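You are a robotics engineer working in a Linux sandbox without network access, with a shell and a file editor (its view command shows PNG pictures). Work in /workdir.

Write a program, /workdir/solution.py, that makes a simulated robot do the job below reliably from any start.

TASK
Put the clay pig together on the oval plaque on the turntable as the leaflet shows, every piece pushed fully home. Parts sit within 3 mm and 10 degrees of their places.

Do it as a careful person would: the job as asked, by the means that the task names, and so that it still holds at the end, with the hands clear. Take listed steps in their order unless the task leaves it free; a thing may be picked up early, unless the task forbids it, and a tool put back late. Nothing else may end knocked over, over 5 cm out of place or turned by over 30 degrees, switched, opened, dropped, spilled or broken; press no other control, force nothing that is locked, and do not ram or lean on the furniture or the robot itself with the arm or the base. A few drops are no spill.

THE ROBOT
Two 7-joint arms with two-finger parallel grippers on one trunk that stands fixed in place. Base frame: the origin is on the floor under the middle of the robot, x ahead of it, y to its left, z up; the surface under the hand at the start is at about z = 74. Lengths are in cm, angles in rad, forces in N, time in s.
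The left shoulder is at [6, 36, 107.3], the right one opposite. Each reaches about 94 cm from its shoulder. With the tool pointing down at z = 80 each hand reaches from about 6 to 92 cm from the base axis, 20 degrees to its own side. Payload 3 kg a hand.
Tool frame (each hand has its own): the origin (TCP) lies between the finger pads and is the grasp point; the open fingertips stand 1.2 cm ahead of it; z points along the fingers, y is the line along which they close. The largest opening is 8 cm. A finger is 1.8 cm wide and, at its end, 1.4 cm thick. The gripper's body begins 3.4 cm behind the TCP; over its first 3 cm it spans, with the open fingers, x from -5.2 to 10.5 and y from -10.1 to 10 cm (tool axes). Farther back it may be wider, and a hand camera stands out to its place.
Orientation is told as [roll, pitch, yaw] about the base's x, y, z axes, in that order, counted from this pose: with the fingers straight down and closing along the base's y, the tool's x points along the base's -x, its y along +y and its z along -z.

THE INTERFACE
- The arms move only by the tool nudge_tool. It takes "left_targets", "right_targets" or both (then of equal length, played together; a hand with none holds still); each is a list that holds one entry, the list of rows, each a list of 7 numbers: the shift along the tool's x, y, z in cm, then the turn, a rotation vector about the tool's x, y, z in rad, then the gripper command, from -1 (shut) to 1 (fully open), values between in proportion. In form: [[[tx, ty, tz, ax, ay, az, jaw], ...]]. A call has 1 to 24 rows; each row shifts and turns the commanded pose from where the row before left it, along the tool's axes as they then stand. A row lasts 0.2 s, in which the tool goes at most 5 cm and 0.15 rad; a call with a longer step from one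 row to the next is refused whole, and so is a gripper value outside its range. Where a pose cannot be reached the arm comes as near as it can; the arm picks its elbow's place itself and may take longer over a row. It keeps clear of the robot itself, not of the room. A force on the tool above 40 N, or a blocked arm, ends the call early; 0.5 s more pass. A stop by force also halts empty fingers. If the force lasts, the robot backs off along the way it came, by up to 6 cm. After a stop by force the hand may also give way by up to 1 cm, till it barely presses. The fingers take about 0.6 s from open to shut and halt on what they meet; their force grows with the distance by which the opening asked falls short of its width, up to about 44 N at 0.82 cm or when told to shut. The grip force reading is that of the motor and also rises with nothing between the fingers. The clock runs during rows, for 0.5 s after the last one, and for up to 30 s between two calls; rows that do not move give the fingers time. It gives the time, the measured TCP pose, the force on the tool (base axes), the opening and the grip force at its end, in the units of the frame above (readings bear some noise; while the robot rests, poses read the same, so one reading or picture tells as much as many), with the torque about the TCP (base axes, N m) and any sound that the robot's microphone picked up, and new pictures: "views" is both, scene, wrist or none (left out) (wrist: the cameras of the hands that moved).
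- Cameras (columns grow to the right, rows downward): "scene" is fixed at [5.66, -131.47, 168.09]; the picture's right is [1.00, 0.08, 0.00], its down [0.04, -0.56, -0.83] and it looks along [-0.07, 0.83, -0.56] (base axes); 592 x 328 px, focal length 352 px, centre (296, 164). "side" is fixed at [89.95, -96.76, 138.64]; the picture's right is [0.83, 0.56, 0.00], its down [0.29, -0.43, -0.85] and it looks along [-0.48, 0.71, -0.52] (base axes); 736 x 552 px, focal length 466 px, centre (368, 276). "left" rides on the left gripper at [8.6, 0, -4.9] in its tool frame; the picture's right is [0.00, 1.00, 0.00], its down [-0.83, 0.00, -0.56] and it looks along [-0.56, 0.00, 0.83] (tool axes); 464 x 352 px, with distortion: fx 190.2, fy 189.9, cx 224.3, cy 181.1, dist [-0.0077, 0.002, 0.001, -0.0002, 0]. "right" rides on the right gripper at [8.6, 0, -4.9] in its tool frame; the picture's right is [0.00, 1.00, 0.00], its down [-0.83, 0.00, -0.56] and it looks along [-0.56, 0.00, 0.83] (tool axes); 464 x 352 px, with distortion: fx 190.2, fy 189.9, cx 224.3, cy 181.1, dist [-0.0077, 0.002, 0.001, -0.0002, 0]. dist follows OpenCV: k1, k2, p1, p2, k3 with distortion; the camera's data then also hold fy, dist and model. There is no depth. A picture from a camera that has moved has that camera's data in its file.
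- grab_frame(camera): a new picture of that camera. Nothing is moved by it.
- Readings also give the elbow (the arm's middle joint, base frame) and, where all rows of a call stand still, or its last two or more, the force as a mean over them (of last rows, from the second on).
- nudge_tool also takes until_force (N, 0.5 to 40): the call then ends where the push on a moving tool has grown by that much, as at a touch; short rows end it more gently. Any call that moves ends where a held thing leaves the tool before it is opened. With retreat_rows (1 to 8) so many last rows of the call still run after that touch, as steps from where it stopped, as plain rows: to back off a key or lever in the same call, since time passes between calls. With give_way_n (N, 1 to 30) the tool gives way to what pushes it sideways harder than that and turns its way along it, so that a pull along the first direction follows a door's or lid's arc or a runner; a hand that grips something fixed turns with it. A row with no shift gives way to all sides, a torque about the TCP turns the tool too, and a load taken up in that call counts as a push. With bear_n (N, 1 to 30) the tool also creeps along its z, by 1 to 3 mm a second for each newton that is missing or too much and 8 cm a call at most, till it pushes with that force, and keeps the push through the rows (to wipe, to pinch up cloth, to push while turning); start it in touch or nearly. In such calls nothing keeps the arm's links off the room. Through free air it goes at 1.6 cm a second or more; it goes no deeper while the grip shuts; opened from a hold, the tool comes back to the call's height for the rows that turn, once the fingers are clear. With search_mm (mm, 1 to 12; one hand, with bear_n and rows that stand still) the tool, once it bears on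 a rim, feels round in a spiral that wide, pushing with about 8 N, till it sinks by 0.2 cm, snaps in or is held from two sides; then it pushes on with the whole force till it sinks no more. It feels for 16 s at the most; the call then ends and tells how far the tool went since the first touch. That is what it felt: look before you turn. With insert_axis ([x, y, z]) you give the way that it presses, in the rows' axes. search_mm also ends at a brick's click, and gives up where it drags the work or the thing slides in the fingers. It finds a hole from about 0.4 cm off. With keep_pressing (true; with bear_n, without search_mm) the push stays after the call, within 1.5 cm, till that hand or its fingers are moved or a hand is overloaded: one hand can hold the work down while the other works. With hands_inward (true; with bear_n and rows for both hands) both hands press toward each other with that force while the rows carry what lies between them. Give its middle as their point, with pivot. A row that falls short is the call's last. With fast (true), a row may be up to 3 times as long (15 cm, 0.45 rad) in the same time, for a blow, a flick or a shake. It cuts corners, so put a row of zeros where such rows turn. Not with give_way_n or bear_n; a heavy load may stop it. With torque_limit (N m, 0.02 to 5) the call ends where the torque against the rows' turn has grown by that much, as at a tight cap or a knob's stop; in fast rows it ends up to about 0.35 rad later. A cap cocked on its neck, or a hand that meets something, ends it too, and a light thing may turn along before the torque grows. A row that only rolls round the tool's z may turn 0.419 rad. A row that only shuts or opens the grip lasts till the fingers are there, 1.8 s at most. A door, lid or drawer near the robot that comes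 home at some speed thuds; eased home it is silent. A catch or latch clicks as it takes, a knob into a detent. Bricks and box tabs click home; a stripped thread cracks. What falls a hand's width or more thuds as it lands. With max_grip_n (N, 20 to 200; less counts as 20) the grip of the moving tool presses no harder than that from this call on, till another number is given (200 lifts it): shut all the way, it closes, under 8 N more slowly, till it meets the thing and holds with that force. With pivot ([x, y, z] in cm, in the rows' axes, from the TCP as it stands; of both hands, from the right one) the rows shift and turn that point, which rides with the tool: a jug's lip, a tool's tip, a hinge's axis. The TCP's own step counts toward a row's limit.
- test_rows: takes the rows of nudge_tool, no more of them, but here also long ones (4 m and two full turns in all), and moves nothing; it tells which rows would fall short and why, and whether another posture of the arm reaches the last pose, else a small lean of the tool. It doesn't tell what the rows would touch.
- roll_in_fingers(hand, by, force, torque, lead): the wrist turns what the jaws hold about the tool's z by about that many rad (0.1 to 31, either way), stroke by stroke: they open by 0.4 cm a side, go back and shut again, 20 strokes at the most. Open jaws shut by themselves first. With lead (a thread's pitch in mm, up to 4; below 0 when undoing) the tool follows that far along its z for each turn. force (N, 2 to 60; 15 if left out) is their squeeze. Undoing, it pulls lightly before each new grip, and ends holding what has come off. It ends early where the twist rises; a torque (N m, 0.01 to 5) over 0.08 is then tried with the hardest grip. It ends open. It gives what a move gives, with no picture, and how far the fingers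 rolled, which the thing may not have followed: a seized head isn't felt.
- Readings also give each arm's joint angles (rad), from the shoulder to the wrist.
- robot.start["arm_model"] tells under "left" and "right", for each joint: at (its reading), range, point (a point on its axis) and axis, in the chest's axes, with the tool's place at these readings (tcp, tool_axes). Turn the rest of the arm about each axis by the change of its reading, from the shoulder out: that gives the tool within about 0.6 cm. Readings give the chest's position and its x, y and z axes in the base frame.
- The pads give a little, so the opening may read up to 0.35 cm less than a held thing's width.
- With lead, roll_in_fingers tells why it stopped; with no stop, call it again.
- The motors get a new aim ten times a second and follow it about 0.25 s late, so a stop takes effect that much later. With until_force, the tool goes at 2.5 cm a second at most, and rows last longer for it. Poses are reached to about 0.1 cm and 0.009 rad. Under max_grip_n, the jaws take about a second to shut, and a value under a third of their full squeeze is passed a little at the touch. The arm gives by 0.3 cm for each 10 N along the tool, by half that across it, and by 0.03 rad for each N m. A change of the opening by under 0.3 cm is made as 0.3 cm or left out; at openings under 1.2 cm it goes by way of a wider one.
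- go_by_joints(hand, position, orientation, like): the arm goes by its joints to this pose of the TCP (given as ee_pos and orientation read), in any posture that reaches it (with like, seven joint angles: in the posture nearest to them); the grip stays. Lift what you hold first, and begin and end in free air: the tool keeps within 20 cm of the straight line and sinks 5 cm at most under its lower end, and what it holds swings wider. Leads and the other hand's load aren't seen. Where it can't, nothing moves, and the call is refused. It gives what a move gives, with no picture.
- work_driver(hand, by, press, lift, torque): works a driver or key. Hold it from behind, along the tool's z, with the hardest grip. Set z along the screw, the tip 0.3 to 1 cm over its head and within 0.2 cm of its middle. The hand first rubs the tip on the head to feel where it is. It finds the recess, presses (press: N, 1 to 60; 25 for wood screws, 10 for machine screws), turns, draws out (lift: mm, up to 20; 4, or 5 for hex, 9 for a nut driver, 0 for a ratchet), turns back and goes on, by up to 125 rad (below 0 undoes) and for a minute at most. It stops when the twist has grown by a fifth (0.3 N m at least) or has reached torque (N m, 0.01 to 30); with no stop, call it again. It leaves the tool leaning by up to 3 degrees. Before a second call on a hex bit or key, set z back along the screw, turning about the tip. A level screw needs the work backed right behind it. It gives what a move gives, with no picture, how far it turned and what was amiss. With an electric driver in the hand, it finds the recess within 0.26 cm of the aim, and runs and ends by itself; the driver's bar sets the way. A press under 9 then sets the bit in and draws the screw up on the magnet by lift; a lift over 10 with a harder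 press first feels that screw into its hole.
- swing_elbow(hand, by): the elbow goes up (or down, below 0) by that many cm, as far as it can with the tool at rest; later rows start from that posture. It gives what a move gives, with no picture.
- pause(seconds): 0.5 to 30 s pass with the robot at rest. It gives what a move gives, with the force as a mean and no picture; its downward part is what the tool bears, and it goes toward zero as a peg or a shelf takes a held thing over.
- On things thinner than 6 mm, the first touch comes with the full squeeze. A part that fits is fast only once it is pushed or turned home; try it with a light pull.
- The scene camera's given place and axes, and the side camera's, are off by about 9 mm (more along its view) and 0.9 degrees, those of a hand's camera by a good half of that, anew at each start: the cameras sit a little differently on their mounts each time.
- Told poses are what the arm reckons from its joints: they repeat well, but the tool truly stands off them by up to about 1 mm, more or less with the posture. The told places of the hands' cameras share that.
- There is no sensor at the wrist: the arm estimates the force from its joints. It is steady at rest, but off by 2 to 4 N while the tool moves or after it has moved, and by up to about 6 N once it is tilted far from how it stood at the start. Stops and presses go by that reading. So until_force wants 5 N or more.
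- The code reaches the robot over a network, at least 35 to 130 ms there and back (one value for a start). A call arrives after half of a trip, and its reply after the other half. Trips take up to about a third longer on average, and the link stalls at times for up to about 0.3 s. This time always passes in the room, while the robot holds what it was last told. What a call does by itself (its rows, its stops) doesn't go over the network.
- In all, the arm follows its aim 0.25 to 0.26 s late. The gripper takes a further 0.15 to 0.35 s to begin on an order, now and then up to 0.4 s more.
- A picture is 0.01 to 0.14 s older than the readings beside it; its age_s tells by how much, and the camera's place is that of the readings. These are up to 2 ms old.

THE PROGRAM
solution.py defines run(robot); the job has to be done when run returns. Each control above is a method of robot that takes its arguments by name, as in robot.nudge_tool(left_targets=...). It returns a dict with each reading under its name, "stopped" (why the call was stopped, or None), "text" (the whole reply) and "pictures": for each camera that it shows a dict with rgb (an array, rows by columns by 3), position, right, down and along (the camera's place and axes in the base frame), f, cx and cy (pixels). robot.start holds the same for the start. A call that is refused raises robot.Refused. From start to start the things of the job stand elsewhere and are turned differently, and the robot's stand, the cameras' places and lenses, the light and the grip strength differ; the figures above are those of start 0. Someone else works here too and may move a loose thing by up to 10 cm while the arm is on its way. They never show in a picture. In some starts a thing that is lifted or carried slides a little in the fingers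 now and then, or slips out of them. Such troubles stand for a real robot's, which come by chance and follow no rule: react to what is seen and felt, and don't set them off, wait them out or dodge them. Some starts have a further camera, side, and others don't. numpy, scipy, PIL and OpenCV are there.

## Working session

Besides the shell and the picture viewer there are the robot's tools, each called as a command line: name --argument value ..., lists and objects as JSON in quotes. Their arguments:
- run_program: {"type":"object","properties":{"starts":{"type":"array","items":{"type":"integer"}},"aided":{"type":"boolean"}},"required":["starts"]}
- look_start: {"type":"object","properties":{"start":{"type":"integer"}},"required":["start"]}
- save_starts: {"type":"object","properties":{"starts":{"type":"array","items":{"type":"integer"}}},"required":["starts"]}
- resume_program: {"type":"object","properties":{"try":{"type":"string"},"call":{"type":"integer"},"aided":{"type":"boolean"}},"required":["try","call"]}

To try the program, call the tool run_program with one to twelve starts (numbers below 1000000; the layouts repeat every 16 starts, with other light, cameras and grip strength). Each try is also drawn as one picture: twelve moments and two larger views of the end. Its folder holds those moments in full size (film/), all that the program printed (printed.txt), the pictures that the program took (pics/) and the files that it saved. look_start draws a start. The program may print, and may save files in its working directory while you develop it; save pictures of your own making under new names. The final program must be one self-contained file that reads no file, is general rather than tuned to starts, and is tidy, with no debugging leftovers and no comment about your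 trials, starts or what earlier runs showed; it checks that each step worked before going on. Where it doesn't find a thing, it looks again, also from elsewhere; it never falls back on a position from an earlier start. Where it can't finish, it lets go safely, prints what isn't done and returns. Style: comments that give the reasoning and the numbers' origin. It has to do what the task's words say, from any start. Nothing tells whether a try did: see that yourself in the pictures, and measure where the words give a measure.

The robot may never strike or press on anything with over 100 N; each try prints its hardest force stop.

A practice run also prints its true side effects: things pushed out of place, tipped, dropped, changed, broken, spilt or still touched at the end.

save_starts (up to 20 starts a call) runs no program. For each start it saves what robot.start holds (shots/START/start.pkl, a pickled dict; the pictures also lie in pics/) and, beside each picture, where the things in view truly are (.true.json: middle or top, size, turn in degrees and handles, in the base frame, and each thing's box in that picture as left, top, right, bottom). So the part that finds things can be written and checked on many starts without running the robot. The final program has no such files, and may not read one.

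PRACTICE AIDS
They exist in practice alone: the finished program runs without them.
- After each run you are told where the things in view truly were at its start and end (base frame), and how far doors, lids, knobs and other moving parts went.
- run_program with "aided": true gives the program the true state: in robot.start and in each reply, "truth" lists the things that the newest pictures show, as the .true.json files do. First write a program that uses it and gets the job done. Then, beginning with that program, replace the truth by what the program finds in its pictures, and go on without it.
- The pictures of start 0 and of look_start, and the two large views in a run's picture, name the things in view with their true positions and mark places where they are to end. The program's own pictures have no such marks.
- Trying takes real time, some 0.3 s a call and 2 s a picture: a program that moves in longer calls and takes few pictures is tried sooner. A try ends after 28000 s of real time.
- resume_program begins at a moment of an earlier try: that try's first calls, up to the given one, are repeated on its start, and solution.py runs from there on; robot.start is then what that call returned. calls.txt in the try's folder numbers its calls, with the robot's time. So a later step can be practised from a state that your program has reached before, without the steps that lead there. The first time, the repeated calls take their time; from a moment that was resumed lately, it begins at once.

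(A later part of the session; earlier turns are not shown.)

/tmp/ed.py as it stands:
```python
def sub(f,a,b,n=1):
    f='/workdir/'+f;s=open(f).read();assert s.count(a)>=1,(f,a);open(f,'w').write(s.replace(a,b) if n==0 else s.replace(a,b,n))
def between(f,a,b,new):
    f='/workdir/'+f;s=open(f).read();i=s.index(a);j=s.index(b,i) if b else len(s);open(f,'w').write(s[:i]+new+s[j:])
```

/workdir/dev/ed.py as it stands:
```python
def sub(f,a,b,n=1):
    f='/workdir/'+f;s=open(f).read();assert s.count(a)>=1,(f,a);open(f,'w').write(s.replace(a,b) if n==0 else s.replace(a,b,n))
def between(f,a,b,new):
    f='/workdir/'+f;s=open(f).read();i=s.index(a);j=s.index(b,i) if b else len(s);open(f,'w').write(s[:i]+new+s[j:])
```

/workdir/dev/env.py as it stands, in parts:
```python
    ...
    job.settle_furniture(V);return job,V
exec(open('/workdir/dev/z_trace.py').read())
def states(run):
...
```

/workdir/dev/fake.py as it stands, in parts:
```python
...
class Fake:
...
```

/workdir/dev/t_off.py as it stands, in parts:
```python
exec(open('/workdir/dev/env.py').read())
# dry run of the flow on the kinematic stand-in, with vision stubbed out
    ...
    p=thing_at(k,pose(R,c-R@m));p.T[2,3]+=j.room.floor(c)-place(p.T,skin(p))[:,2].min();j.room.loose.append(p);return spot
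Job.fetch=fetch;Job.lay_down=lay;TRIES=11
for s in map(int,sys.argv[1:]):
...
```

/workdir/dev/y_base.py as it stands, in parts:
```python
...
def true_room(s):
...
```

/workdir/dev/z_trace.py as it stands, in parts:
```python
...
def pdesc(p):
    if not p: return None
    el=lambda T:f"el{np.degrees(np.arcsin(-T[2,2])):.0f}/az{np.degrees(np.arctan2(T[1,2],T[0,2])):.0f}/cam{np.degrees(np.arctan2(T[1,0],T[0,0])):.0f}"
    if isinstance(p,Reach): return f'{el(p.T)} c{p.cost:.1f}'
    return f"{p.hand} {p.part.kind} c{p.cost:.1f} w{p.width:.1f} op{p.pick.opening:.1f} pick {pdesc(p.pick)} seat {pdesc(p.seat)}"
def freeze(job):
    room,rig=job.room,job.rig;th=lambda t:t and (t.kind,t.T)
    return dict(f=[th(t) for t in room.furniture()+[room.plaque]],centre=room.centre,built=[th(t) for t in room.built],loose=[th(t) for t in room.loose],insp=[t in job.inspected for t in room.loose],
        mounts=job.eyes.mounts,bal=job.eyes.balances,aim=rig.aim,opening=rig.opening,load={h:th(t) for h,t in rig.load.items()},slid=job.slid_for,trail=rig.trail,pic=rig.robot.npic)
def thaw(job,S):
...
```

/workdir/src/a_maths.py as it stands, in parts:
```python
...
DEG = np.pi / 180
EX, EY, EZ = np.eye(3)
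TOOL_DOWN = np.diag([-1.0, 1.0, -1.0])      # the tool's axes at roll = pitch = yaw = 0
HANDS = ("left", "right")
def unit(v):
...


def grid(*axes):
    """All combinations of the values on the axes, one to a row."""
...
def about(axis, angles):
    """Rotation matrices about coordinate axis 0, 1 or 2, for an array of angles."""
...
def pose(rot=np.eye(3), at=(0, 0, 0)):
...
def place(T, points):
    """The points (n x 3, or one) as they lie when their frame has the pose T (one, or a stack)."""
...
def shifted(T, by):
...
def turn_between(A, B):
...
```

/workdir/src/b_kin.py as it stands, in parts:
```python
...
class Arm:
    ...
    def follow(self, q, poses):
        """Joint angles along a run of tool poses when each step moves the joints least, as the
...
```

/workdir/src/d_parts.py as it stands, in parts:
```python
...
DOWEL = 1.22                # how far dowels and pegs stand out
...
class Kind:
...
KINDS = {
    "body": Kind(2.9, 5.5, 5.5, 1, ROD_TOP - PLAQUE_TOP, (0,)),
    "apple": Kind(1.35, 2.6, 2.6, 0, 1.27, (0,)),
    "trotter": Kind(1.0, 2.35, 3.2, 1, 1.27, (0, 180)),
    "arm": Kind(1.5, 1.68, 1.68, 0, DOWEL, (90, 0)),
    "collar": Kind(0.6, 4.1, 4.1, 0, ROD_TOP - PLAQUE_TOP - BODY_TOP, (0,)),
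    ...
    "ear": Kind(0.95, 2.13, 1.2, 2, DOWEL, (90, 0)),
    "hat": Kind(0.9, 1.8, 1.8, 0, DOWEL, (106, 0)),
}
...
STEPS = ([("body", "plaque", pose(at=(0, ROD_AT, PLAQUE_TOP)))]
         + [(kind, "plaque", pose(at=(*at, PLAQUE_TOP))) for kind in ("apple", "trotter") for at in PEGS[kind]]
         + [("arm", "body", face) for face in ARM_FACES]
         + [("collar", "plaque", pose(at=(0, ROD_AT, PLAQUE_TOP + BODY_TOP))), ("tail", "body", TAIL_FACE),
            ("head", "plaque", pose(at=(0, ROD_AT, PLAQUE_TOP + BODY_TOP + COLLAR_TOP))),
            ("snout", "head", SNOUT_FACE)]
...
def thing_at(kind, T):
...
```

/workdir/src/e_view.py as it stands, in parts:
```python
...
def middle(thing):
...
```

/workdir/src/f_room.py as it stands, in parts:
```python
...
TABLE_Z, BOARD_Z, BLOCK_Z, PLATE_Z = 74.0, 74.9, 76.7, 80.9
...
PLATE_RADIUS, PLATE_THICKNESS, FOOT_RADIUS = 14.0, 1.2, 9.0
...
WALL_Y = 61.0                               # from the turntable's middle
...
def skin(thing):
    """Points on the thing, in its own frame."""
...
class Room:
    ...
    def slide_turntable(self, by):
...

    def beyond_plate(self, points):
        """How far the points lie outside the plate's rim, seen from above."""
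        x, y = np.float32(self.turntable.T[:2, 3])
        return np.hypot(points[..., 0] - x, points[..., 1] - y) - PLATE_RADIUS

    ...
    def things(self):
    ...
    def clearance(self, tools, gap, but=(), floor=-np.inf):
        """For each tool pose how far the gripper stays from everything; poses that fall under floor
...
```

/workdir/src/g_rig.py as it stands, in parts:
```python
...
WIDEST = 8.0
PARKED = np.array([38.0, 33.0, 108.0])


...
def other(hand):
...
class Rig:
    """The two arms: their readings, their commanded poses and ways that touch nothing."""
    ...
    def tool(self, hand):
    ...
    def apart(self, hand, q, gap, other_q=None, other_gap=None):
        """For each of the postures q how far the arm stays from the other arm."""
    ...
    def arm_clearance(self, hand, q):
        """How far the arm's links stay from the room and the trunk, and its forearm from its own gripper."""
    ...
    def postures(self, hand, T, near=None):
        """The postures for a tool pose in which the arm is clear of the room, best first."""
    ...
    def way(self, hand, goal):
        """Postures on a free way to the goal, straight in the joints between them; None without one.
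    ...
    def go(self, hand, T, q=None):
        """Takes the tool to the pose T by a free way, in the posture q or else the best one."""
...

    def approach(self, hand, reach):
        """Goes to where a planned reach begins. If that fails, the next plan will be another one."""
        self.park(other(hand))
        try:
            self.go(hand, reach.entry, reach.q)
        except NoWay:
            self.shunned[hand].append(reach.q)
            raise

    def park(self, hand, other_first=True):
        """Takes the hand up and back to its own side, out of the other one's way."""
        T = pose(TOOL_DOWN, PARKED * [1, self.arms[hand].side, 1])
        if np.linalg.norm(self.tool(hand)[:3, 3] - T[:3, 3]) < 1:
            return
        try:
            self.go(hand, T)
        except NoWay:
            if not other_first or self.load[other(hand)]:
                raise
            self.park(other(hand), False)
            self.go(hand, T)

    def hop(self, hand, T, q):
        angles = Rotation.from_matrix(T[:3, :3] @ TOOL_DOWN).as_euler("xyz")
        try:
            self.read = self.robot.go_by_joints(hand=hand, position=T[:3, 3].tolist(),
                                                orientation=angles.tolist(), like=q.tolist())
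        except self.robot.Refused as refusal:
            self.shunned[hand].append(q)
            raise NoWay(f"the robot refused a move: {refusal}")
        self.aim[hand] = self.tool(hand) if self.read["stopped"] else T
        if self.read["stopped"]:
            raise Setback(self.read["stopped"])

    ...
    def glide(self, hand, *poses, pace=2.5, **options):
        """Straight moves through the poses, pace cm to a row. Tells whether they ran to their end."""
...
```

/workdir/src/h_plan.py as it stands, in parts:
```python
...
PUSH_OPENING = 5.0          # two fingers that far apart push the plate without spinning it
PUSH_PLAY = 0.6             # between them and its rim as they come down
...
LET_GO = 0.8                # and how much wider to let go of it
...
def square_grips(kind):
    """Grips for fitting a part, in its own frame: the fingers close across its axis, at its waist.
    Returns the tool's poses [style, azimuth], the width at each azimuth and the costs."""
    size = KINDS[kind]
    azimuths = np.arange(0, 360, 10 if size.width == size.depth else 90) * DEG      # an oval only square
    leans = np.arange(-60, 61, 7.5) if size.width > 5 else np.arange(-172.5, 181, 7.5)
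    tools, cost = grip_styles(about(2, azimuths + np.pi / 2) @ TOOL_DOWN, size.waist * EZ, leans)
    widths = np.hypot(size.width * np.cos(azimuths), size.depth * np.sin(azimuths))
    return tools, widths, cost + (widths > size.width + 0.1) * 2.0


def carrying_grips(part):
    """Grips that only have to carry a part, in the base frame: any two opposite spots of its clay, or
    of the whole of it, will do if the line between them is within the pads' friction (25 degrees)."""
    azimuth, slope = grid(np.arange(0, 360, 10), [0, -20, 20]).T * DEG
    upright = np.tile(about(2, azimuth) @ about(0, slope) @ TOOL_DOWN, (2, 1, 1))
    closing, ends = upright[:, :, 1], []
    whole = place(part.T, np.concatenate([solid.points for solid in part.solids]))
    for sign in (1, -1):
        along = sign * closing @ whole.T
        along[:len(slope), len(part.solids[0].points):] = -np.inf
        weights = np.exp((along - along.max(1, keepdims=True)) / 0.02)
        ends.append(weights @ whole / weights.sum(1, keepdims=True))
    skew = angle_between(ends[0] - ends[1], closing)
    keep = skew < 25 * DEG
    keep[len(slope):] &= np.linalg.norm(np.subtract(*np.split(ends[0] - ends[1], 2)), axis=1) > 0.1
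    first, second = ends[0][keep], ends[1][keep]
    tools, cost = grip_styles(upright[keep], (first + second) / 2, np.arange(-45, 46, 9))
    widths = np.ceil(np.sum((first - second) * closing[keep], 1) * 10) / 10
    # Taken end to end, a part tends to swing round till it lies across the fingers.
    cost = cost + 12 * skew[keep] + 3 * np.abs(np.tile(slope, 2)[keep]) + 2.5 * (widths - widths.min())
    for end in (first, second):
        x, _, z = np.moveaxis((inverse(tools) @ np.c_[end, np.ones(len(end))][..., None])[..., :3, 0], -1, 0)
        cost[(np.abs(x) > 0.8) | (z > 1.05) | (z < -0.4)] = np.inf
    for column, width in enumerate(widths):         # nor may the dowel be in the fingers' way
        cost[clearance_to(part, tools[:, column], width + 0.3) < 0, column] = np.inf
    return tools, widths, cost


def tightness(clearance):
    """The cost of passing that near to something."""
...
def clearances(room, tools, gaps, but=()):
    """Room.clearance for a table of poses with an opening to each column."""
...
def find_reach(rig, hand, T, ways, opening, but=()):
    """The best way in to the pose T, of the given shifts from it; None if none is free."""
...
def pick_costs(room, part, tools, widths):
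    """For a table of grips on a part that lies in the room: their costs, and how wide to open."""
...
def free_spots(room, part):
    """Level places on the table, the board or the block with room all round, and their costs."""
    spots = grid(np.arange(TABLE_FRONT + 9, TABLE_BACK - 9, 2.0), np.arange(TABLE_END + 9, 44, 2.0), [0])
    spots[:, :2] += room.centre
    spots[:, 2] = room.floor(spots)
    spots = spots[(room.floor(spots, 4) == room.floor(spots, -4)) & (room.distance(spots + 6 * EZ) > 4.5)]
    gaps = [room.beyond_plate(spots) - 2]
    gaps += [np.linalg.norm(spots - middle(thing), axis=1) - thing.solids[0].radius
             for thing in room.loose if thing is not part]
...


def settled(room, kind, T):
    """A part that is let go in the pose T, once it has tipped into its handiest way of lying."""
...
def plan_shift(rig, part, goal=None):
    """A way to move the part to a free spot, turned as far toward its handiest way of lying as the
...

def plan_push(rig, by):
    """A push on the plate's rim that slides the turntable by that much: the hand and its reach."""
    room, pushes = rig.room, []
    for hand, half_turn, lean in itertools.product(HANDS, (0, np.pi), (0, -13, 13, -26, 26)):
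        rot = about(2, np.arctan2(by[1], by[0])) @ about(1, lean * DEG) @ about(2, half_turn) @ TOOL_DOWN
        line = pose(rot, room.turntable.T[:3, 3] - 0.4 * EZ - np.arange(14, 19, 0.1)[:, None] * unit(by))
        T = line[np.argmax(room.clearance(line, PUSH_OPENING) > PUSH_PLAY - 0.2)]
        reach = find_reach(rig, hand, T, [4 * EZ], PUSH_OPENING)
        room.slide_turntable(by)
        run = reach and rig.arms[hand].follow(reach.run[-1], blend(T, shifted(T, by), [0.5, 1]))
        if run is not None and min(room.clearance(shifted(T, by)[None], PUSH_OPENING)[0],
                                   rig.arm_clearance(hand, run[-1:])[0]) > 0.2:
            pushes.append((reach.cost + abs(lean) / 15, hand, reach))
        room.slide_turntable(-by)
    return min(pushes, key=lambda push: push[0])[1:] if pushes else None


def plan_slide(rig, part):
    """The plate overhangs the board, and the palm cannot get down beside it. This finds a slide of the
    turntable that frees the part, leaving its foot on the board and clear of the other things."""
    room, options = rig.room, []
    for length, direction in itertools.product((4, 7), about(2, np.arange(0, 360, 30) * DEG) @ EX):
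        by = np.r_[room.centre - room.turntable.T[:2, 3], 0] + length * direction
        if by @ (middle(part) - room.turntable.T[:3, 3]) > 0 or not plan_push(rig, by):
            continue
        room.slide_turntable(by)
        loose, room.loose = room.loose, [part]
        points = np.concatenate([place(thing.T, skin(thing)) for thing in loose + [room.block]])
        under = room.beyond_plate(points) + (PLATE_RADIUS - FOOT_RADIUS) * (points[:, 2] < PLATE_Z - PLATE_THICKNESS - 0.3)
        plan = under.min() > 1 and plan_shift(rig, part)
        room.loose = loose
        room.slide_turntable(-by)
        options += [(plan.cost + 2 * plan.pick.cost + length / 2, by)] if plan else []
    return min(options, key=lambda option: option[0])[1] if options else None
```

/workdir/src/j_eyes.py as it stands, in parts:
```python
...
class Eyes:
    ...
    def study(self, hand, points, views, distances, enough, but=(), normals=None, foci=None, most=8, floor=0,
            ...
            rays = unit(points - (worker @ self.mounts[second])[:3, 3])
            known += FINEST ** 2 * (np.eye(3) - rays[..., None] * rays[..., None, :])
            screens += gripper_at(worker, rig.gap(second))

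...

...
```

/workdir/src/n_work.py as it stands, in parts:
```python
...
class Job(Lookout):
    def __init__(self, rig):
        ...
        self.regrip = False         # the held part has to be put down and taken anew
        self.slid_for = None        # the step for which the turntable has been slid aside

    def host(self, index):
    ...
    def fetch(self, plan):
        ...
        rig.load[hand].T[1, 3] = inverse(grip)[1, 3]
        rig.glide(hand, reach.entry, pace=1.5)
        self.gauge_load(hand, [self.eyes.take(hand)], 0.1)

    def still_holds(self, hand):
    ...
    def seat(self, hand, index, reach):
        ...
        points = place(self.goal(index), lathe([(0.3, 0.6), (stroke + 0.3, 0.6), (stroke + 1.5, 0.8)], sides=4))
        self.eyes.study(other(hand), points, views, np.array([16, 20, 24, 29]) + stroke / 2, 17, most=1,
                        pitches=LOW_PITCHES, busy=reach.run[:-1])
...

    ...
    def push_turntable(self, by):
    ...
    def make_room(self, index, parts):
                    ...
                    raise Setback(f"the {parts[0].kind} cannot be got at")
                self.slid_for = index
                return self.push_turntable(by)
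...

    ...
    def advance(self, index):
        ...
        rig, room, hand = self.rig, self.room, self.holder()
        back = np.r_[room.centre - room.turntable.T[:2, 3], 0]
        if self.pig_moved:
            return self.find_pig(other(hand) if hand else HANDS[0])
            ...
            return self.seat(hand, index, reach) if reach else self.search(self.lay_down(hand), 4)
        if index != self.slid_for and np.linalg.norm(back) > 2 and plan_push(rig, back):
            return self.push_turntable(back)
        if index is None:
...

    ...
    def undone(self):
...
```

```bash
cd /workdir && export OPENBLAS_NUM_THREADS=1; cat > /tmp/t.py <<'E'
exec(open('/workdir/dev/env.py').read())
s=13;rig=Rig(Fake(s));room=rig.room=true_room(s)
leans=np.repeat(np.arange(-172.5,181,7.5),7)
for kind,host,rel in STEPS:
    goal=[t for t in room.things() if t.kind==host][0].T@rel;part=[p for p in room.loose if p.kind==kind][0];room.loose.remove(part)
    if kind in('hat','tail','arm','ear','snout'):
      w0=KINDS[kind].waist
      for w in {'hat':(.9,1.2,1.5),'tail':(1.2,1.5,1.8),'arm':(1.2,1.5,1.9),'ear':(.95,1.25),'snout':(.73,1.)}[kind]:
        KINDS[kind].waist=w;part.T=settled(room,kind,pose(about(2,1.)@about(0,1.8),[room.centre[0]-5,room.centre[1]+30,80])).T
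        L,room.loose=room.loose,[]
        grips,widths,gc=square_grips(kind);sc=tightness(clearances(room,goal@grips,widths+LET_GO,[part]));pc,op=pick_costs(room,part,part.T@grips,widths);room.loose=L
        tot=sc.min(1)+(pc+gc).min(1);print(kind,w,np.isfinite(tot).sum(),[(float(leans[i]),int(i%7),round(float(sc[i].min()),1),round(float(pc[i].min()),1)) for i in np.argsort(tot)[:4]])
      KINDS[kind].waist=w0
    room.built.append(thing_at(kind,goal))
E
python3 /tmp/t.py
```

```text
arm 1.2 7 [(67.5, 2, 2.2, 2.6), (-67.5, 2, 2.2, 2.6), (-60.0, 2, 2.1, 3.3), (75.0, 2, 3.3, 2.0)]
arm 1.5 18 [(67.5, 2, 1.2, 2.6), (-67.5, 2, 1.2, 2.6), (-45.0, 6, 2.3, 1.6), (-60.0, 2, 1.1, 3.3)]
arm 1.9 28 [(-45.0, 6, 1.0, 1.6), (-67.5, 2, 0.5, 2.6), (67.5, 2, 0.6, 2.6), (-52.5, 6, 1.2, 1.5)]
arm 1.2 7 [(75.0, 2, 2.3, 2.0), (-75.0, 2, 2.3, 2.0), (-67.5, 2, 2.2, 2.6), (67.5, 2, 2.2, 2.6)]
arm 1.5 22 [(75.0, 2, 1.7, 2.0), (-75.0, 2, 1.7, 2.0), (-67.5, 2, 1.2, 2.6), (67.5, 2, 1.2, 2.6)]
arm 1.9 30 [(-45.0, 6, 1.0, 1.6), (-67.5, 2, 0.5, 2.6), (67.5, 2, 0.5, 2.6), (-52.5, 6, 1.1, 1.5)]
tail 1.2 0 [(-172.5, 0, inf, inf), (-172.5, 1, inf, inf), (-172.5, 2, inf, inf), (-172.5, 3, inf, inf)]
tail 1.5 3 [(-45.0, 6, 2.3, 2.9), (-52.5, 6, 2.7, 2.9), (-60.0, 6, 3.2, 2.7), (157.5, 4, inf, inf)]
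tail 1.8 3 [(-45.0, 6, 1.3, 2.9), (-52.5, 6, 1.5, 2.9), (-60.0, 6, 1.8, 2.7), (157.5, 4, inf, inf)]
snout 0.73 19 [(-90.0, 5, 1.7, 0.5), (90.0, 6, 1.7, 0.5), (82.5, 6, 1.5, 0.8), (-82.5, 5, 1.5, 0.8)]
snout 1.0 46 [(82.5, 6, 0.8, 0.8), (-82.5, 5, 0.8, 0.8), (-82.5, 3, 1.3, 1.3), (82.5, 4, 1.3, 1.3)]
ear 0.95 14 [(90.0, 6, 0.9, 2.3), (-90.0, 5, 0.9, 2.3), (-97.5, 5, 1.1, 2.6), (97.5, 6, 1.1, 2.6)]
ear 1.25 23 [(90.0, 6, 0.4, 2.3), (-90.0, 5, 0.4, 2.3), (-97.5, 5, 0.5, 2.6), (97.5, 6, 0.5, 2.6)]
ear 0.95 12 [(90.0, 6, 0.9, 2.3), (-90.0, 5, 0.9, 2.3), (-97.5, 5, 1.0, 2.6), (97.5, 6, 1.0, 2.6)]
ear 1.25 21 [(-90.0, 5, 0.4, 2.3), (90.0, 6, 0.4, 2.3), (-97.5, 5, 0.5, 2.6), (97.5, 6, 0.5, 2.6)]
hat 0.9 1 [(-75.0, 2, 3.3, 3.0), (157.5, 4, inf, inf), (157.5, 5, inf, inf), (157.5, 6, inf, 2.8)]
hat 1.2 1 [(-60.0, 6, 3.2, 1.8), (157.5, 4, inf, inf), (157.5, 5, inf, inf), (157.5, 6, inf, inf)]
hat 1.5 8 [(105.0, 6, 2.5, 1.5), (-60.0, 6, 2.7, 2.3), (112.5, 6, 3.0, 1.6), (-67.5, 6, 2.8, 2.2)]
```

```bash
cd /workdir && export OPENBLAS_NUM_THREADS=1; cat > /tmp/e4.py <<'E'
exec(open('/workdir/dev/ed.py').read())
f='src/h_plan.py'
sub(f,'''    widths = np.hypot(size.width''','''    if size.stroke == DOWEL:        # 4.5 mm farther out it holds less well, but the fingers clear the pig better
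        tools, cost = np.r_[tools, shifted(tools, 0.45 * EZ)], np.r_[cost, cost + 2]
    widths = np.hypot(size.width''')
sub('src/d_parts.py','"hat": Kind(0.9,','"hat": Kind(1.05,')
f='src/g_rig.py'
sub(f,'''PARKED = np.array([38.0, 33.0, 108.0])
''','''PARKED = np.array([38.0, 33.0, 108.0])      # the left hand; the right one opposite
TUCKED = np.array([33.0, 56.0, 116.0])      # for when the other hand comes right across
''')
between(f,'    def approach(','    def hop(','''    def approach(self, hand, reach):
        """Goes to where a planned reach begins. If that fails, the next plan will be another one."""
        second = other(hand)
        self.park(second)
        if self.apart(hand, reach.run, reach.opening).min() < 6:
            aside = min(TUCKED[1], self.room.centre[1] + WALL_Y - 14) if second == "left" else -TUCKED[1]
            self.go(second, pose(TOOL_DOWN, (TUCKED[0], aside, TUCKED[2])))
        try:
            self.go(hand, reach.entry, reach.q)
        except NoWay:
            self.shunned[hand].append(reach.q)
            raise

    def park(self, hand, other_first=True):
        """Takes the hand up and back to its own side, out of the other one's way."""
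        at, (x, y, z) = PARKED * [1, self.arms[hand].side, 1], self.tool(hand)[:3, 3]
        if x < at[0] + 1 and y / at[1] > 0.97 and z > at[2] - 1 and turn_between(self.tool(hand), TOOL_DOWN) < 0.1:
            return
        try:
            self.go(hand, pose(TOOL_DOWN, at))
        except NoWay:
            if not other_first or self.load[other(hand)]:
                raise
            self.park(other(hand), False)
            self.go(hand, pose(TOOL_DOWN, at))

''')
sub('dev/z_trace.py','np.arcsin(-T[2,2])','np.arcsin(np.clip(-T[2,2],-1,1))')
sub('dev/t_off.py','TRIES=11','TRIES=8')
sub('lg','import sys,re,glob','import sys,re,glob,signal\nsignal.signal(signal.SIGPIPE,signal.SIG_DFL)')
E
python3 /tmp/e4.py; LIMIT=550 python3 dev/t_off.py 0 1 7 5 & LIMIT=550 python3 dev/t_off.py 13 14 15 9; wait; ./offlog 0 1 7 5 13 14 15 9 | sed -E 's/( sh:[^ ]+){4,}/ sh.../g'
```

```text
0:  body x64 apple x105 trotter x115 trotter sh... sl:0] push find x101 arm push find x52 arm x118 collar x55 tail sh... sl:- <Step 8: the tail cannot be got at> sh... sl:- <Step 8: the tail cannot be got at> sh... sl:- <Step 8: the tail cannot be got at> sh... sh:

1:  body x53 apple x105 trotter w- x68 trotter sh:l20.2 sh:l13.1 w- x23 arm x52 arm x42 collar x104 tail x114 head x104 snout x122 ear x129 ear sh:r8.0 x73 hat x41 end look <END 13 827 104> 

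7:  body x66 apple x116 trotter x68 trotter sh:l4.1 w- w- x103 arm x114 arm sh:r13.2 x101 collar x104 tail sh:r5.5 x114 head x104 snout x49 ear sh:- sh:r8.0 x87 ear sh... sl:0] push find sh:r6.6 x73 hat push find x105 end look <END 13 878 112> 

5:  body x53 apple x120 trotter sh:l5.9 x115 trotter sh:l6.3 x115 arm x77 arm x115 collar x53 tail x115 head w- x109 snout x43 ear sh:r7.2 x109 ear sh:r8.4 x48 hat x107 end look <END 13 797 103> 

13:  body x54 apple x105 trotter w- x68 trotter w- x23 arm x73 arm w- w- w- w- x49 collar x113 tail x115 head x114 snout sh:r5.5 x33 ear x145 ear x132 hat x112 end look <END 13 757 110> 

14:  body x53 apple x106 trotter x116 trotter x116 arm x120 arm sh:r6.9 x100 collar x108 tail x105 head x64 snout x119 ear x99 ear sh... sl:0] push find sh:r5.4 x104 hat push find x112 end look <END 13 818 104> 

15:  body x66 apple x39 trotter x67 trotter sh:l6.7 x103 arm x112 arm x112 collar sh:l11.5 x52 tail x114 head x105 snout x96 ear x96 ear x73 hat sh:r8.4 x66 end look <END 13 772 97> 

9:  body x53 apple x116 trotter w- x67 trotter sh:l3.9 x116 arm sh:r7.2 x21 arm sh:r7.0 w- w- w- x100 collar x105 tail x79 head x108 snout sh:r9.8 w- w- x61 ear sh:r8.4 x96 ear sh:r8.8 x73 hat x109 end look <END 13 894 135> 
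```

```bash
cd /workdir && export OPENBLAS_NUM_THREADS=1; cat > /tmp/e5.py <<'E'
exec(open('/workdir/dev/ed.py').read())
sub('src/j_eyes.py','known += FINEST ** 2 * (np.eye(3)','known += 1000 * (np.eye(3)')
sub('src/n_work.py','np.array([16, 20, 24, 29]) + stroke / 2, 17, most=1','np.array([19, 23, 28]) + stroke / 3, 18, most=1')
E
python3 /tmp/e5.py; cat > /tmp/t.py <<'E'
exec(open('/workdir/dev/env.py').read())
s=0;rig=Rig(Fake(s));room=rig.room=true_room(s)
part=[p for p in room.loose if p.kind=='tail'][0];room.loose=[part];print(part.T,room.centre,room.leaflet.T[:3,3])
tools,widths,gc=carrying_grips(part);az=np.degrees(np.arctan2(tools[0,:,1,1],tools[0,:,0,1])).round();sl=np.degrees(np.arcsin(tools[0,:,2,1])).round()
print([(int(a),int(b),float(w),int(n)) for a,b,w,n in zip(az,sl,widths,np.isfinite(gc).sum(0)) if a>=0])
for by in ([0,0,0],[-4,0,0],[-7,0,0],[-6,3.5,0]):
    room.slide_turntable(by);pc,op=pick_costs(room,part,tools,widths);ok=np.isfinite(pc+gc)
    print(by,ok.sum(),[(int(az[a]),int(sl[a]),int(np.arange(-45,46,9)[s//7]),int(s%7),len(rig.postures('right',tools[s,a])),len(rig.postures('left',tools[s,a]))) for s,a in np.argwhere(ok)][:12],plan_shift(rig,part) is not None)
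    room.slide_turntable(-np.array(by))
s=4;rig=Rig(Fake(s));room=rig.room=true_room(s)
part=[p for p in room.loose if p.kind=='snout'][0];print(part.T,room.centre,room.leaflet.T[:3,3],[(p.kind,middle(p).round(1)) for p in room.loose if np.linalg.norm(middle(p)-middle(part))<12])
E
python3 /tmp/t.py
```

```text
[[-0.33  0.   -0.95 81.12]
 [-0.95 -0.    0.33 -3.38]
 [ 0.    1.    0.   75.6 ]
 [ 0.    0.    0.    1.  ]] [65.1  0. ] [84.3 12.  74.5]
[(110, 0, 2.4, 47), (110, -20, 2.4, 46), (110, 20, 2.4, 40), (120, 0, 2.5, 27), (120, -20, 2.5, 56), (120, 20, 2.5, 37), (130, 0, 2.6, 10), (130, -20, 2.6, 32), (130, 20, 2.6, 15), (140, 0, 2.5, 0), (140, -20, 2.6, 20), (140, 20, 2.6, 5), (150, 0, 2.4, 0), (150, -20, 2.6, 0), (150, 20, 2.6, 0), (160, 0, 2.2, 0), (160, -20, 2.5, 0), (160, 20, 2.5, 0), (170, 0, 2.4, 0), (170, -20, 2.6, 3), (170, 20, 2.6, 0), (180, 0, 2.5, 0), (180, -20, 2.6, 18), (180, 20, 2.6, 4), (0, 0, 2.5, 0), (0, -20, 2.6, 4), (0, 20, 2.6, 18), (10, 0, 2.6, 9), (10, -20, 2.6, 13), (10, 20, 2.6, 35), (20, 0, 2.6, 51), (20, -20, 2.5, 43), (20, 20, 2.5, 64), (30, 0, 2.5, 48), (30, -20, 2.4, 42), (30, 20, 2.4, 51), (130, 0, 3.4, 41), (130, -20, 3.3, 22), (130, 20, 3.3, 22), (140, 0, 3.5, 77), (140, -20, 3.4, 39), (140, 20, 3.4, 39), (150, 0, 3.5, 77), (150, -20, 3.5, 55), (150, 20, 3.5, 55), (160, 0, 3.5, 77), (160, -20, 3.5, 77), (160, 20, 3.5, 77), (170, 0, 3.5, 77), (170, -20, 3.5, 57), (170, 20, 3.5, 57), (180, 0, 3.5, 77), (180, -20, 3.4, 42), (180, 20, 3.4, 42), (0, 0, 3.5, 77), (0, -20, 3.4, 42), (0, 20, 3.4, 42), (10, 0, 3.4, 51), (10, -20, 3.3, 24), (10, 20, 3.3, 24)]
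[0, 0, 0] 0 [] False
[-4, 0, 0] 1 [(110, 0, 0, 2, 0, 0)] False
[-7, 0, 0] 2 [(110, 0, 0, 2, 0, 0), (120, 0, 0, 6, 0, 0)] False
[-6, 3.5, 0] 1 [(110, 0, 0, 2, 0, 0)] False
[[ 0.85  0.53  0.   87.  ]
 [-0.53  0.85  0.    1.1 ]
 [ 0.    0.    1.   75.15]
 [ 0.    0.    0.    1.  ]] [70.1  5. ] [94.1  7.  74.5] [('snout', array([87. ,  1.1, 75.9]))]
```

View /workdir/shots/4/pics/000_scene.png

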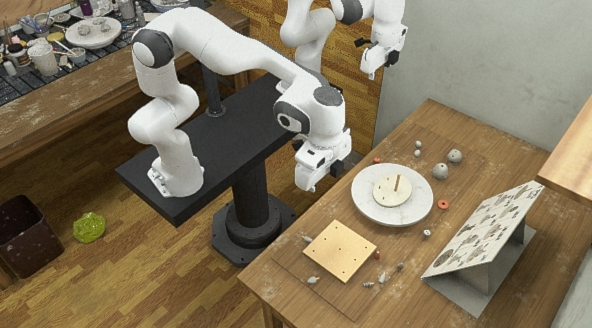

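```bash
cd /workdir && export OPENBLAS_NUM_THREADS=1; cat > /tmp/e6.py <<'E'
exec(open('/workdir/dev/ed.py').read())
f='src/h_plan.py'
sub(f,'''    upright = np.tile(about(2, azimuth) @''','''    upright = np.tile(about(2, azimuth + np.arctan2(part.T[1, 2], part.T[0, 2])) @''')
between(f,'    room, options = rig.room, []\n    for length','        room.slide_turntable(by)\n        loose,','''    room, options = rig.room, []
    slides = grid([-7.5, -4, 0, 4, 7.5], [-14, -10, -7, -4, 0, 4, 7, 10, 14], [0]) + np.r_[room.centre - room.turntable.T[:2, 3], 0]
    for by in sorted(slides, key=np.linalg.norm):
        length = np.linalg.norm(by)
        if options and length > options[0][2] + 3:
            break
        if length < 2 or by @ (middle(part) - room.turntable.T[:3, 3]) > 0 or not plan_push(rig, by):
            continue
''')
sub(f,'''+ length / 2, by)] if plan''','''+ length / 2, by, length)] if plan''')
E
python3 /tmp/e6.py; cat > /tmp/t.py <<'E'
exec(open('/workdir/dev/env.py').read())
s,kind=int(sys.argv[1]),sys.argv[2];rig=Rig(Fake(s));room=rig.room=true_room(s)
for k,host,rel in STEPS:
    if k==kind: break
    goal=[t for t in room.things() if t.kind==host][0].T@rel;part=[p for p in room.loose if p.kind==k][0];room.loose.remove(part);room.built.append(thing_at(k,goal))
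part=[p for p in room.loose if p.kind==kind][0]
f=plan_shift
def g(rig,p):
    r=f(rig,p);print('  ',room.turntable.T[:2,3]-room.centre,pdesc(r));return r
plan_shift=g;t=time.time();print(plan_slide(rig,part),time.time()-t)
E
python3 /tmp/t.py 0 tail > /tmp/o1 & python3 /tmp/t.py 4 snout; wait; cat /tmp/o1
```

```text
   [0. 4.] None
   [-4. -4.] None
   [-4.  4.] None
   [0. 7.] None
   [-4. -7.] None
   [-4.  7.] None
   [ 0. 10.] None
   [-7.5 -7. ] None
   [-7.5  7. ] None
   [-4. 10.] None
   [-7.5 10. ] None
   [ 0. 14.] left snout c10.4 w2.3 op3.9 pick el54/az-20/cam-20 c2.0 seat el63/az-50/cam130 c0.8
   [-4. 14.] right snout c10.0 w2.3 op3.9 pick el45/az30/cam30 c2.5 seat el63/az30/cam-150 c0.4
   [-7.5 14. ] left snout c8.4 w2.3 op3.9 pick el45/az-50/cam-50 c3.1 seat el63/az-20/cam160 c0.8
[ 0. 14.  0.] 15.442166805267334
   [-4.  0.] None
   [0. 4.] None
   [-4. -4.] None
   [-4.  4.] None
   [0. 7.] None
   [-7.5  0. ] None
   [-4. -7.] None
   [-4.  7.] None
   [-7.5 -4. ] None
   [-7.5  4. ] right tail c10.4 w2.6 op4.2 pick el81/az31/cam-149 c1.6 seat el86/az91/cam-89 c0.6
   [ 0. 10.] None
   [-7.5 -7. ] left tail c5.0 w1.4 op3.0 pick el63/az-19/cam-19 c1.9 seat el63/az-19/cam-19 c0.7
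   [-7.5  7. ] right tail c5.0 w1.4 op3.0 pick el63/az-19/cam-19 c0.9 seat el63/az11/cam11 c0.7
   [-4. 10.] right tail c5.0 w1.4 op3.0 pick el63/az-19/cam-19 c1.0 seat el63/az11/cam11 c0.7
[-7.5  7.   0. ] 8.635499715805054
```

```bash
cd /workdir && export OPENBLAS_NUM_THREADS=1; cat > /tmp/e7.py <<'E'
exec(open('/workdir/dev/ed.py').read())
f='src/h_plan.py'
between(f,'def plan_push(',None,'''def plan_push(rig, by):
    """A push on the plate's rim that slides the turntable by that much: the hand and its reach.
    None if there is none, or if something stands in the turntable's way."""
    room, pushes, steps = rig.room, [], np.linspace(0.25, 1, 4)[:, None] * by
    points = np.concatenate([place(thing.T, skin(thing)) for thing in room.loose + [room.block]])
    under = (PLATE_RADIUS - FOOT_RADIUS) * (points[:, 2] < PLATE_Z - PLATE_THICKNESS - 0.3)
    if (room.beyond_plate(points - steps[:, None]) + under).min() < 1:
        return None
    for hand, half_turn, lean in itertools.product(HANDS, (0, np.pi), (0, -13, 13, -26, 26)):
        rot = about(2, np.arctan2(by[1], by[0])) @ about(1, lean * DEG) @ about(2, half_turn) @ TOOL_DOWN
        line = pose(rot, room.turntable.T[:3, 3] - 0.4 * EZ - np.arange(14, 19, 0.1)[:, None] * unit(by))
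        T = line[np.argmax(room.clearance(line, PUSH_OPENING) > PUSH_PLAY - 0.2)]
        reach, tools = find_reach(rig, hand, T, [4 * EZ], PUSH_OPENING), pose(rot, T[:3, 3] + steps)
        run = reach and rig.arms[hand].follow(reach.run[-1], tools)
        gaps = []
        for tool, q, part_way in zip(tools, run, steps) if run is not None else ():
            room.slide_turntable(part_way)
            gaps += [room.clearance(tool[None], PUSH_OPENING)[0], rig.arm_clearance(hand, q[None])[0]]
            room.slide_turntable(-part_way)
        if gaps and min(gaps) > 0.2:
            pushes.append((reach.cost + abs(lean) / 15, hand, reach))
    return min(pushes, key=lambda push: push[0])[1:] if pushes else None


def plan_slide(rig, part):
    """The plate overhangs the board, and the palm cannot get down beside it. This finds a short slide of
    the turntable that frees the part, leaves its foot on the board and can be undone."""
    room, options = rig.room, []
    slides = grid([-7.5, -4, 0, 4, 7.5], [-14, -10, -7, -4, 0, 4, 7, 10, 14], [0]) + room.way_back()
    for by in sorted(slides, key=np.linalg.norm):
        length = np.linalg.norm(by)
        if options and length > options[0][2] + 3:
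            break
        if length < 2 or by @ (middle(part) - room.turntable.T[:3, 3]) > 0 or not plan_push(rig, by):
            continue
        room.slide_turntable(by)
        loose, room.loose = room.loose, [part]
        plan = plan_shift(rig, part)
        room.loose = [thing for thing in loose if thing is not part]
        if plan and (np.linalg.norm(room.way_back()) < 2 or plan_push(rig, room.way_back())):
            options.append((plan.cost + 2 * plan.pick.cost + length / 2, by, length))
        room.loose = loose
        room.slide_turntable(-by)
    return min(options, key=lambda option: option[0])[1] if options else None


''')
sub(f,'''    gaps = [room.beyond_plate(spots) - 2]
''','''    gaps = [room.beyond_plate(spots - share * room.way_back()) - 2 for share in (0, 0.5, 1)]
''')
sub('src/f_room.py','''    def beyond_plate(''','''    def way_back(self):
        """From where the turntable is to where it stood at first."""
        return np.r_[self.centre - self.turntable.T[:2, 3], 0]

    def beyond_plate(''')
f='src/n_work.py'
sub(f,"        self.slid_for = None        # the step for which the turntable has been slid aside\n","        self.slid = False           # the turntable has been slid aside for a part that still lies there\n")
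sub(f,"self.slid_for = index","self.slid = True")
sub(f,"        rig.glide(hand, reach.entry, pace=1.5)\n","        rig.glide(hand, reach.entry, pace=1.5)\n        self.slid = False\n")
sub(f,"        back = np.r_[room.centre - room.turntable.T[:2, 3], 0]\n","")
sub(f,'''        if index != self.slid_for and np.linalg.norm(back) > 2 and plan_push(rig, back):
            return self.push_turntable(back)''','''        if not self.slid and np.linalg.norm(room.way_back()) > 2 and plan_push(rig, room.way_back()):
            return self.push_turntable(room.way_back())''')
sub('dev/z_trace.py','job.slid_for','job.slid',0)
E
python3 /tmp/e7.py; LIMIT=570 python3 dev/t_off.py 0 10 11 & LIMIT=570 python3 dev/t_off.py 4 7 2; wait; ./offlog 0 10 11 4 7 2 | sed -E 's/( sh:[^ ]+){4,}/ sh.../g'; grep -h plan_slide runs/000_off{0,10,11,4,7}_/log.txt
```

```text
0:  body x65 apple x105 trotter x115 trotter sh... sl:0] push find sh:l4.7 push find x116 arm x52 arm x118 collar x56 tail sh... sl:0] push find x116 head push find x52 snout sh:r9.8 x64 ear x114 ear x104 hat x123 end look <END 13 905 112> 

10:  body x65 apple x48 trotter x68 trotter sh:l6.0 x101 arm w- w- x58 arm x88 collar x52 tail x115 head w- x64 snout x43 ear x114 ear sh... sl:0] push find sh:r6.6 push find x50 hat x42 end look <END 13 810 91> 

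11:  body x65 apple x105 trotter w- w- x68 trotter sh:l5.9 x49 arm x61 arm x60 collar x52 tail sh... sl:0] push find sh:- sh:r9.4 sh:r6.6 push find sh... sl:0] push find sh:r9.4 push find x76 head x105 snout x37 ear sh:r10.3 x113 ear sh:r6.2 x48 hat x106 end look <END 13 1018 105> 

4:  body x65 apple x121 trotter w- x115 trotter w- x116 arm w- w- w- x98 arm sh:r7.7 <Step 6: the grip on the arm failed> <END 5 296 36> 

7:  body x65 apple x115 trotter x115 trotter sh:l4.1 w- w- x103 arm x114 arm sh:r11.7 x119 collar x55 tail sh:r7.1 x114 head x104 snout x39 ear sh:- sh:r8.7 x114 ear sh... sl:0] push find sh:r6.6 push find x50 hat x105 end look <END 13 902 102> 

2:  body x68 apple x105 trotter x115 trotter sh:l24.9 sh:l9.6 x116 arm w- w- x62 arm sh... w- w- w- w- x28 collar w- w- x110 tail x114 head x109 snout x101 ear x141 ear sh:r10.6 x50 hat x107 end look <END 13 847 95> 

   plan_slide 6.0s [-4.  0.  0.]
   plan_slide 11.5s [-7.49  7.    0.  ]
   plan_slide 6.2s [0. 4. 0.]
   plan_slide 6.0s [-4.  0.  0.]
   plan_slide 4.7s [-3.99  0.    0.  ]
   plan_slide 6.6s [0. 4. 0.]
```

```bash
cd /workdir && ls && wc -l src/* dev/*
```

```text
__pycache__
bak
build_x
dev
fakerun
lastlog
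lg
log.txt
offlog
pics
runs
shots
solution.py
src
start0
tool_truth.py
v
   104 src/a_maths.py
    89 src/b_kin.py
    95 src/c_solid.py
   108 src/d_parts.py
   276 src/e_view.py
   184 src/f_room.py
   239 src/g_rig.py
   330 src/h_plan.py
    84 src/i_scene.py
   109 src/j_eyes.py
   258 src/k_find.py
   120 src/m_job.py
   372 src/n_work.py
    62 dev/base.py
    25 dev/bench.py
    40 dev/cal1.py
    11 dev/collect.py
    17 dev/e1.py
     5 dev/e10.py
     9 dev/e11.py
    11 dev/e2.py
    20 dev/e3.py
    33 dev/e4.py
    25 dev/e5.py
    21 dev/e6.py
    11 dev/e7.py
    14 dev/e8.py
    14 dev/e9.py
     4 dev/ed.py
    57 dev/env.py
     9 dev/ev.py
    28 dev/events.py
    49 dev/fake.py
    34 dev/geo.py
    10 dev/hard.py
     9 dev/lay2.py
    20 dev/layouts.py
    45 dev/meas1.py
    12 dev/mk_bench.py
    22 dev/mk_tape.py
     6 dev/mont.py
    17 dev/ortho0.py
    41 dev/plan_all.py
    36 dev/sf1.py
    26 dev/sf2.py
    11 dev/shape_data.py
    44 dev/shape_fit.py
    73 dev/shapefit.py
    12 dev/show_gauge.py
    20 dev/sph.py
    24 dev/t_cleft.py
    20 dev/t_find.py
    19 dev/t_kin.py
    27 dev/t_off.py
    55 dev/x_base.py
    46 dev/y_base.py
    64 dev/z_trace.py
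  3526 total
```

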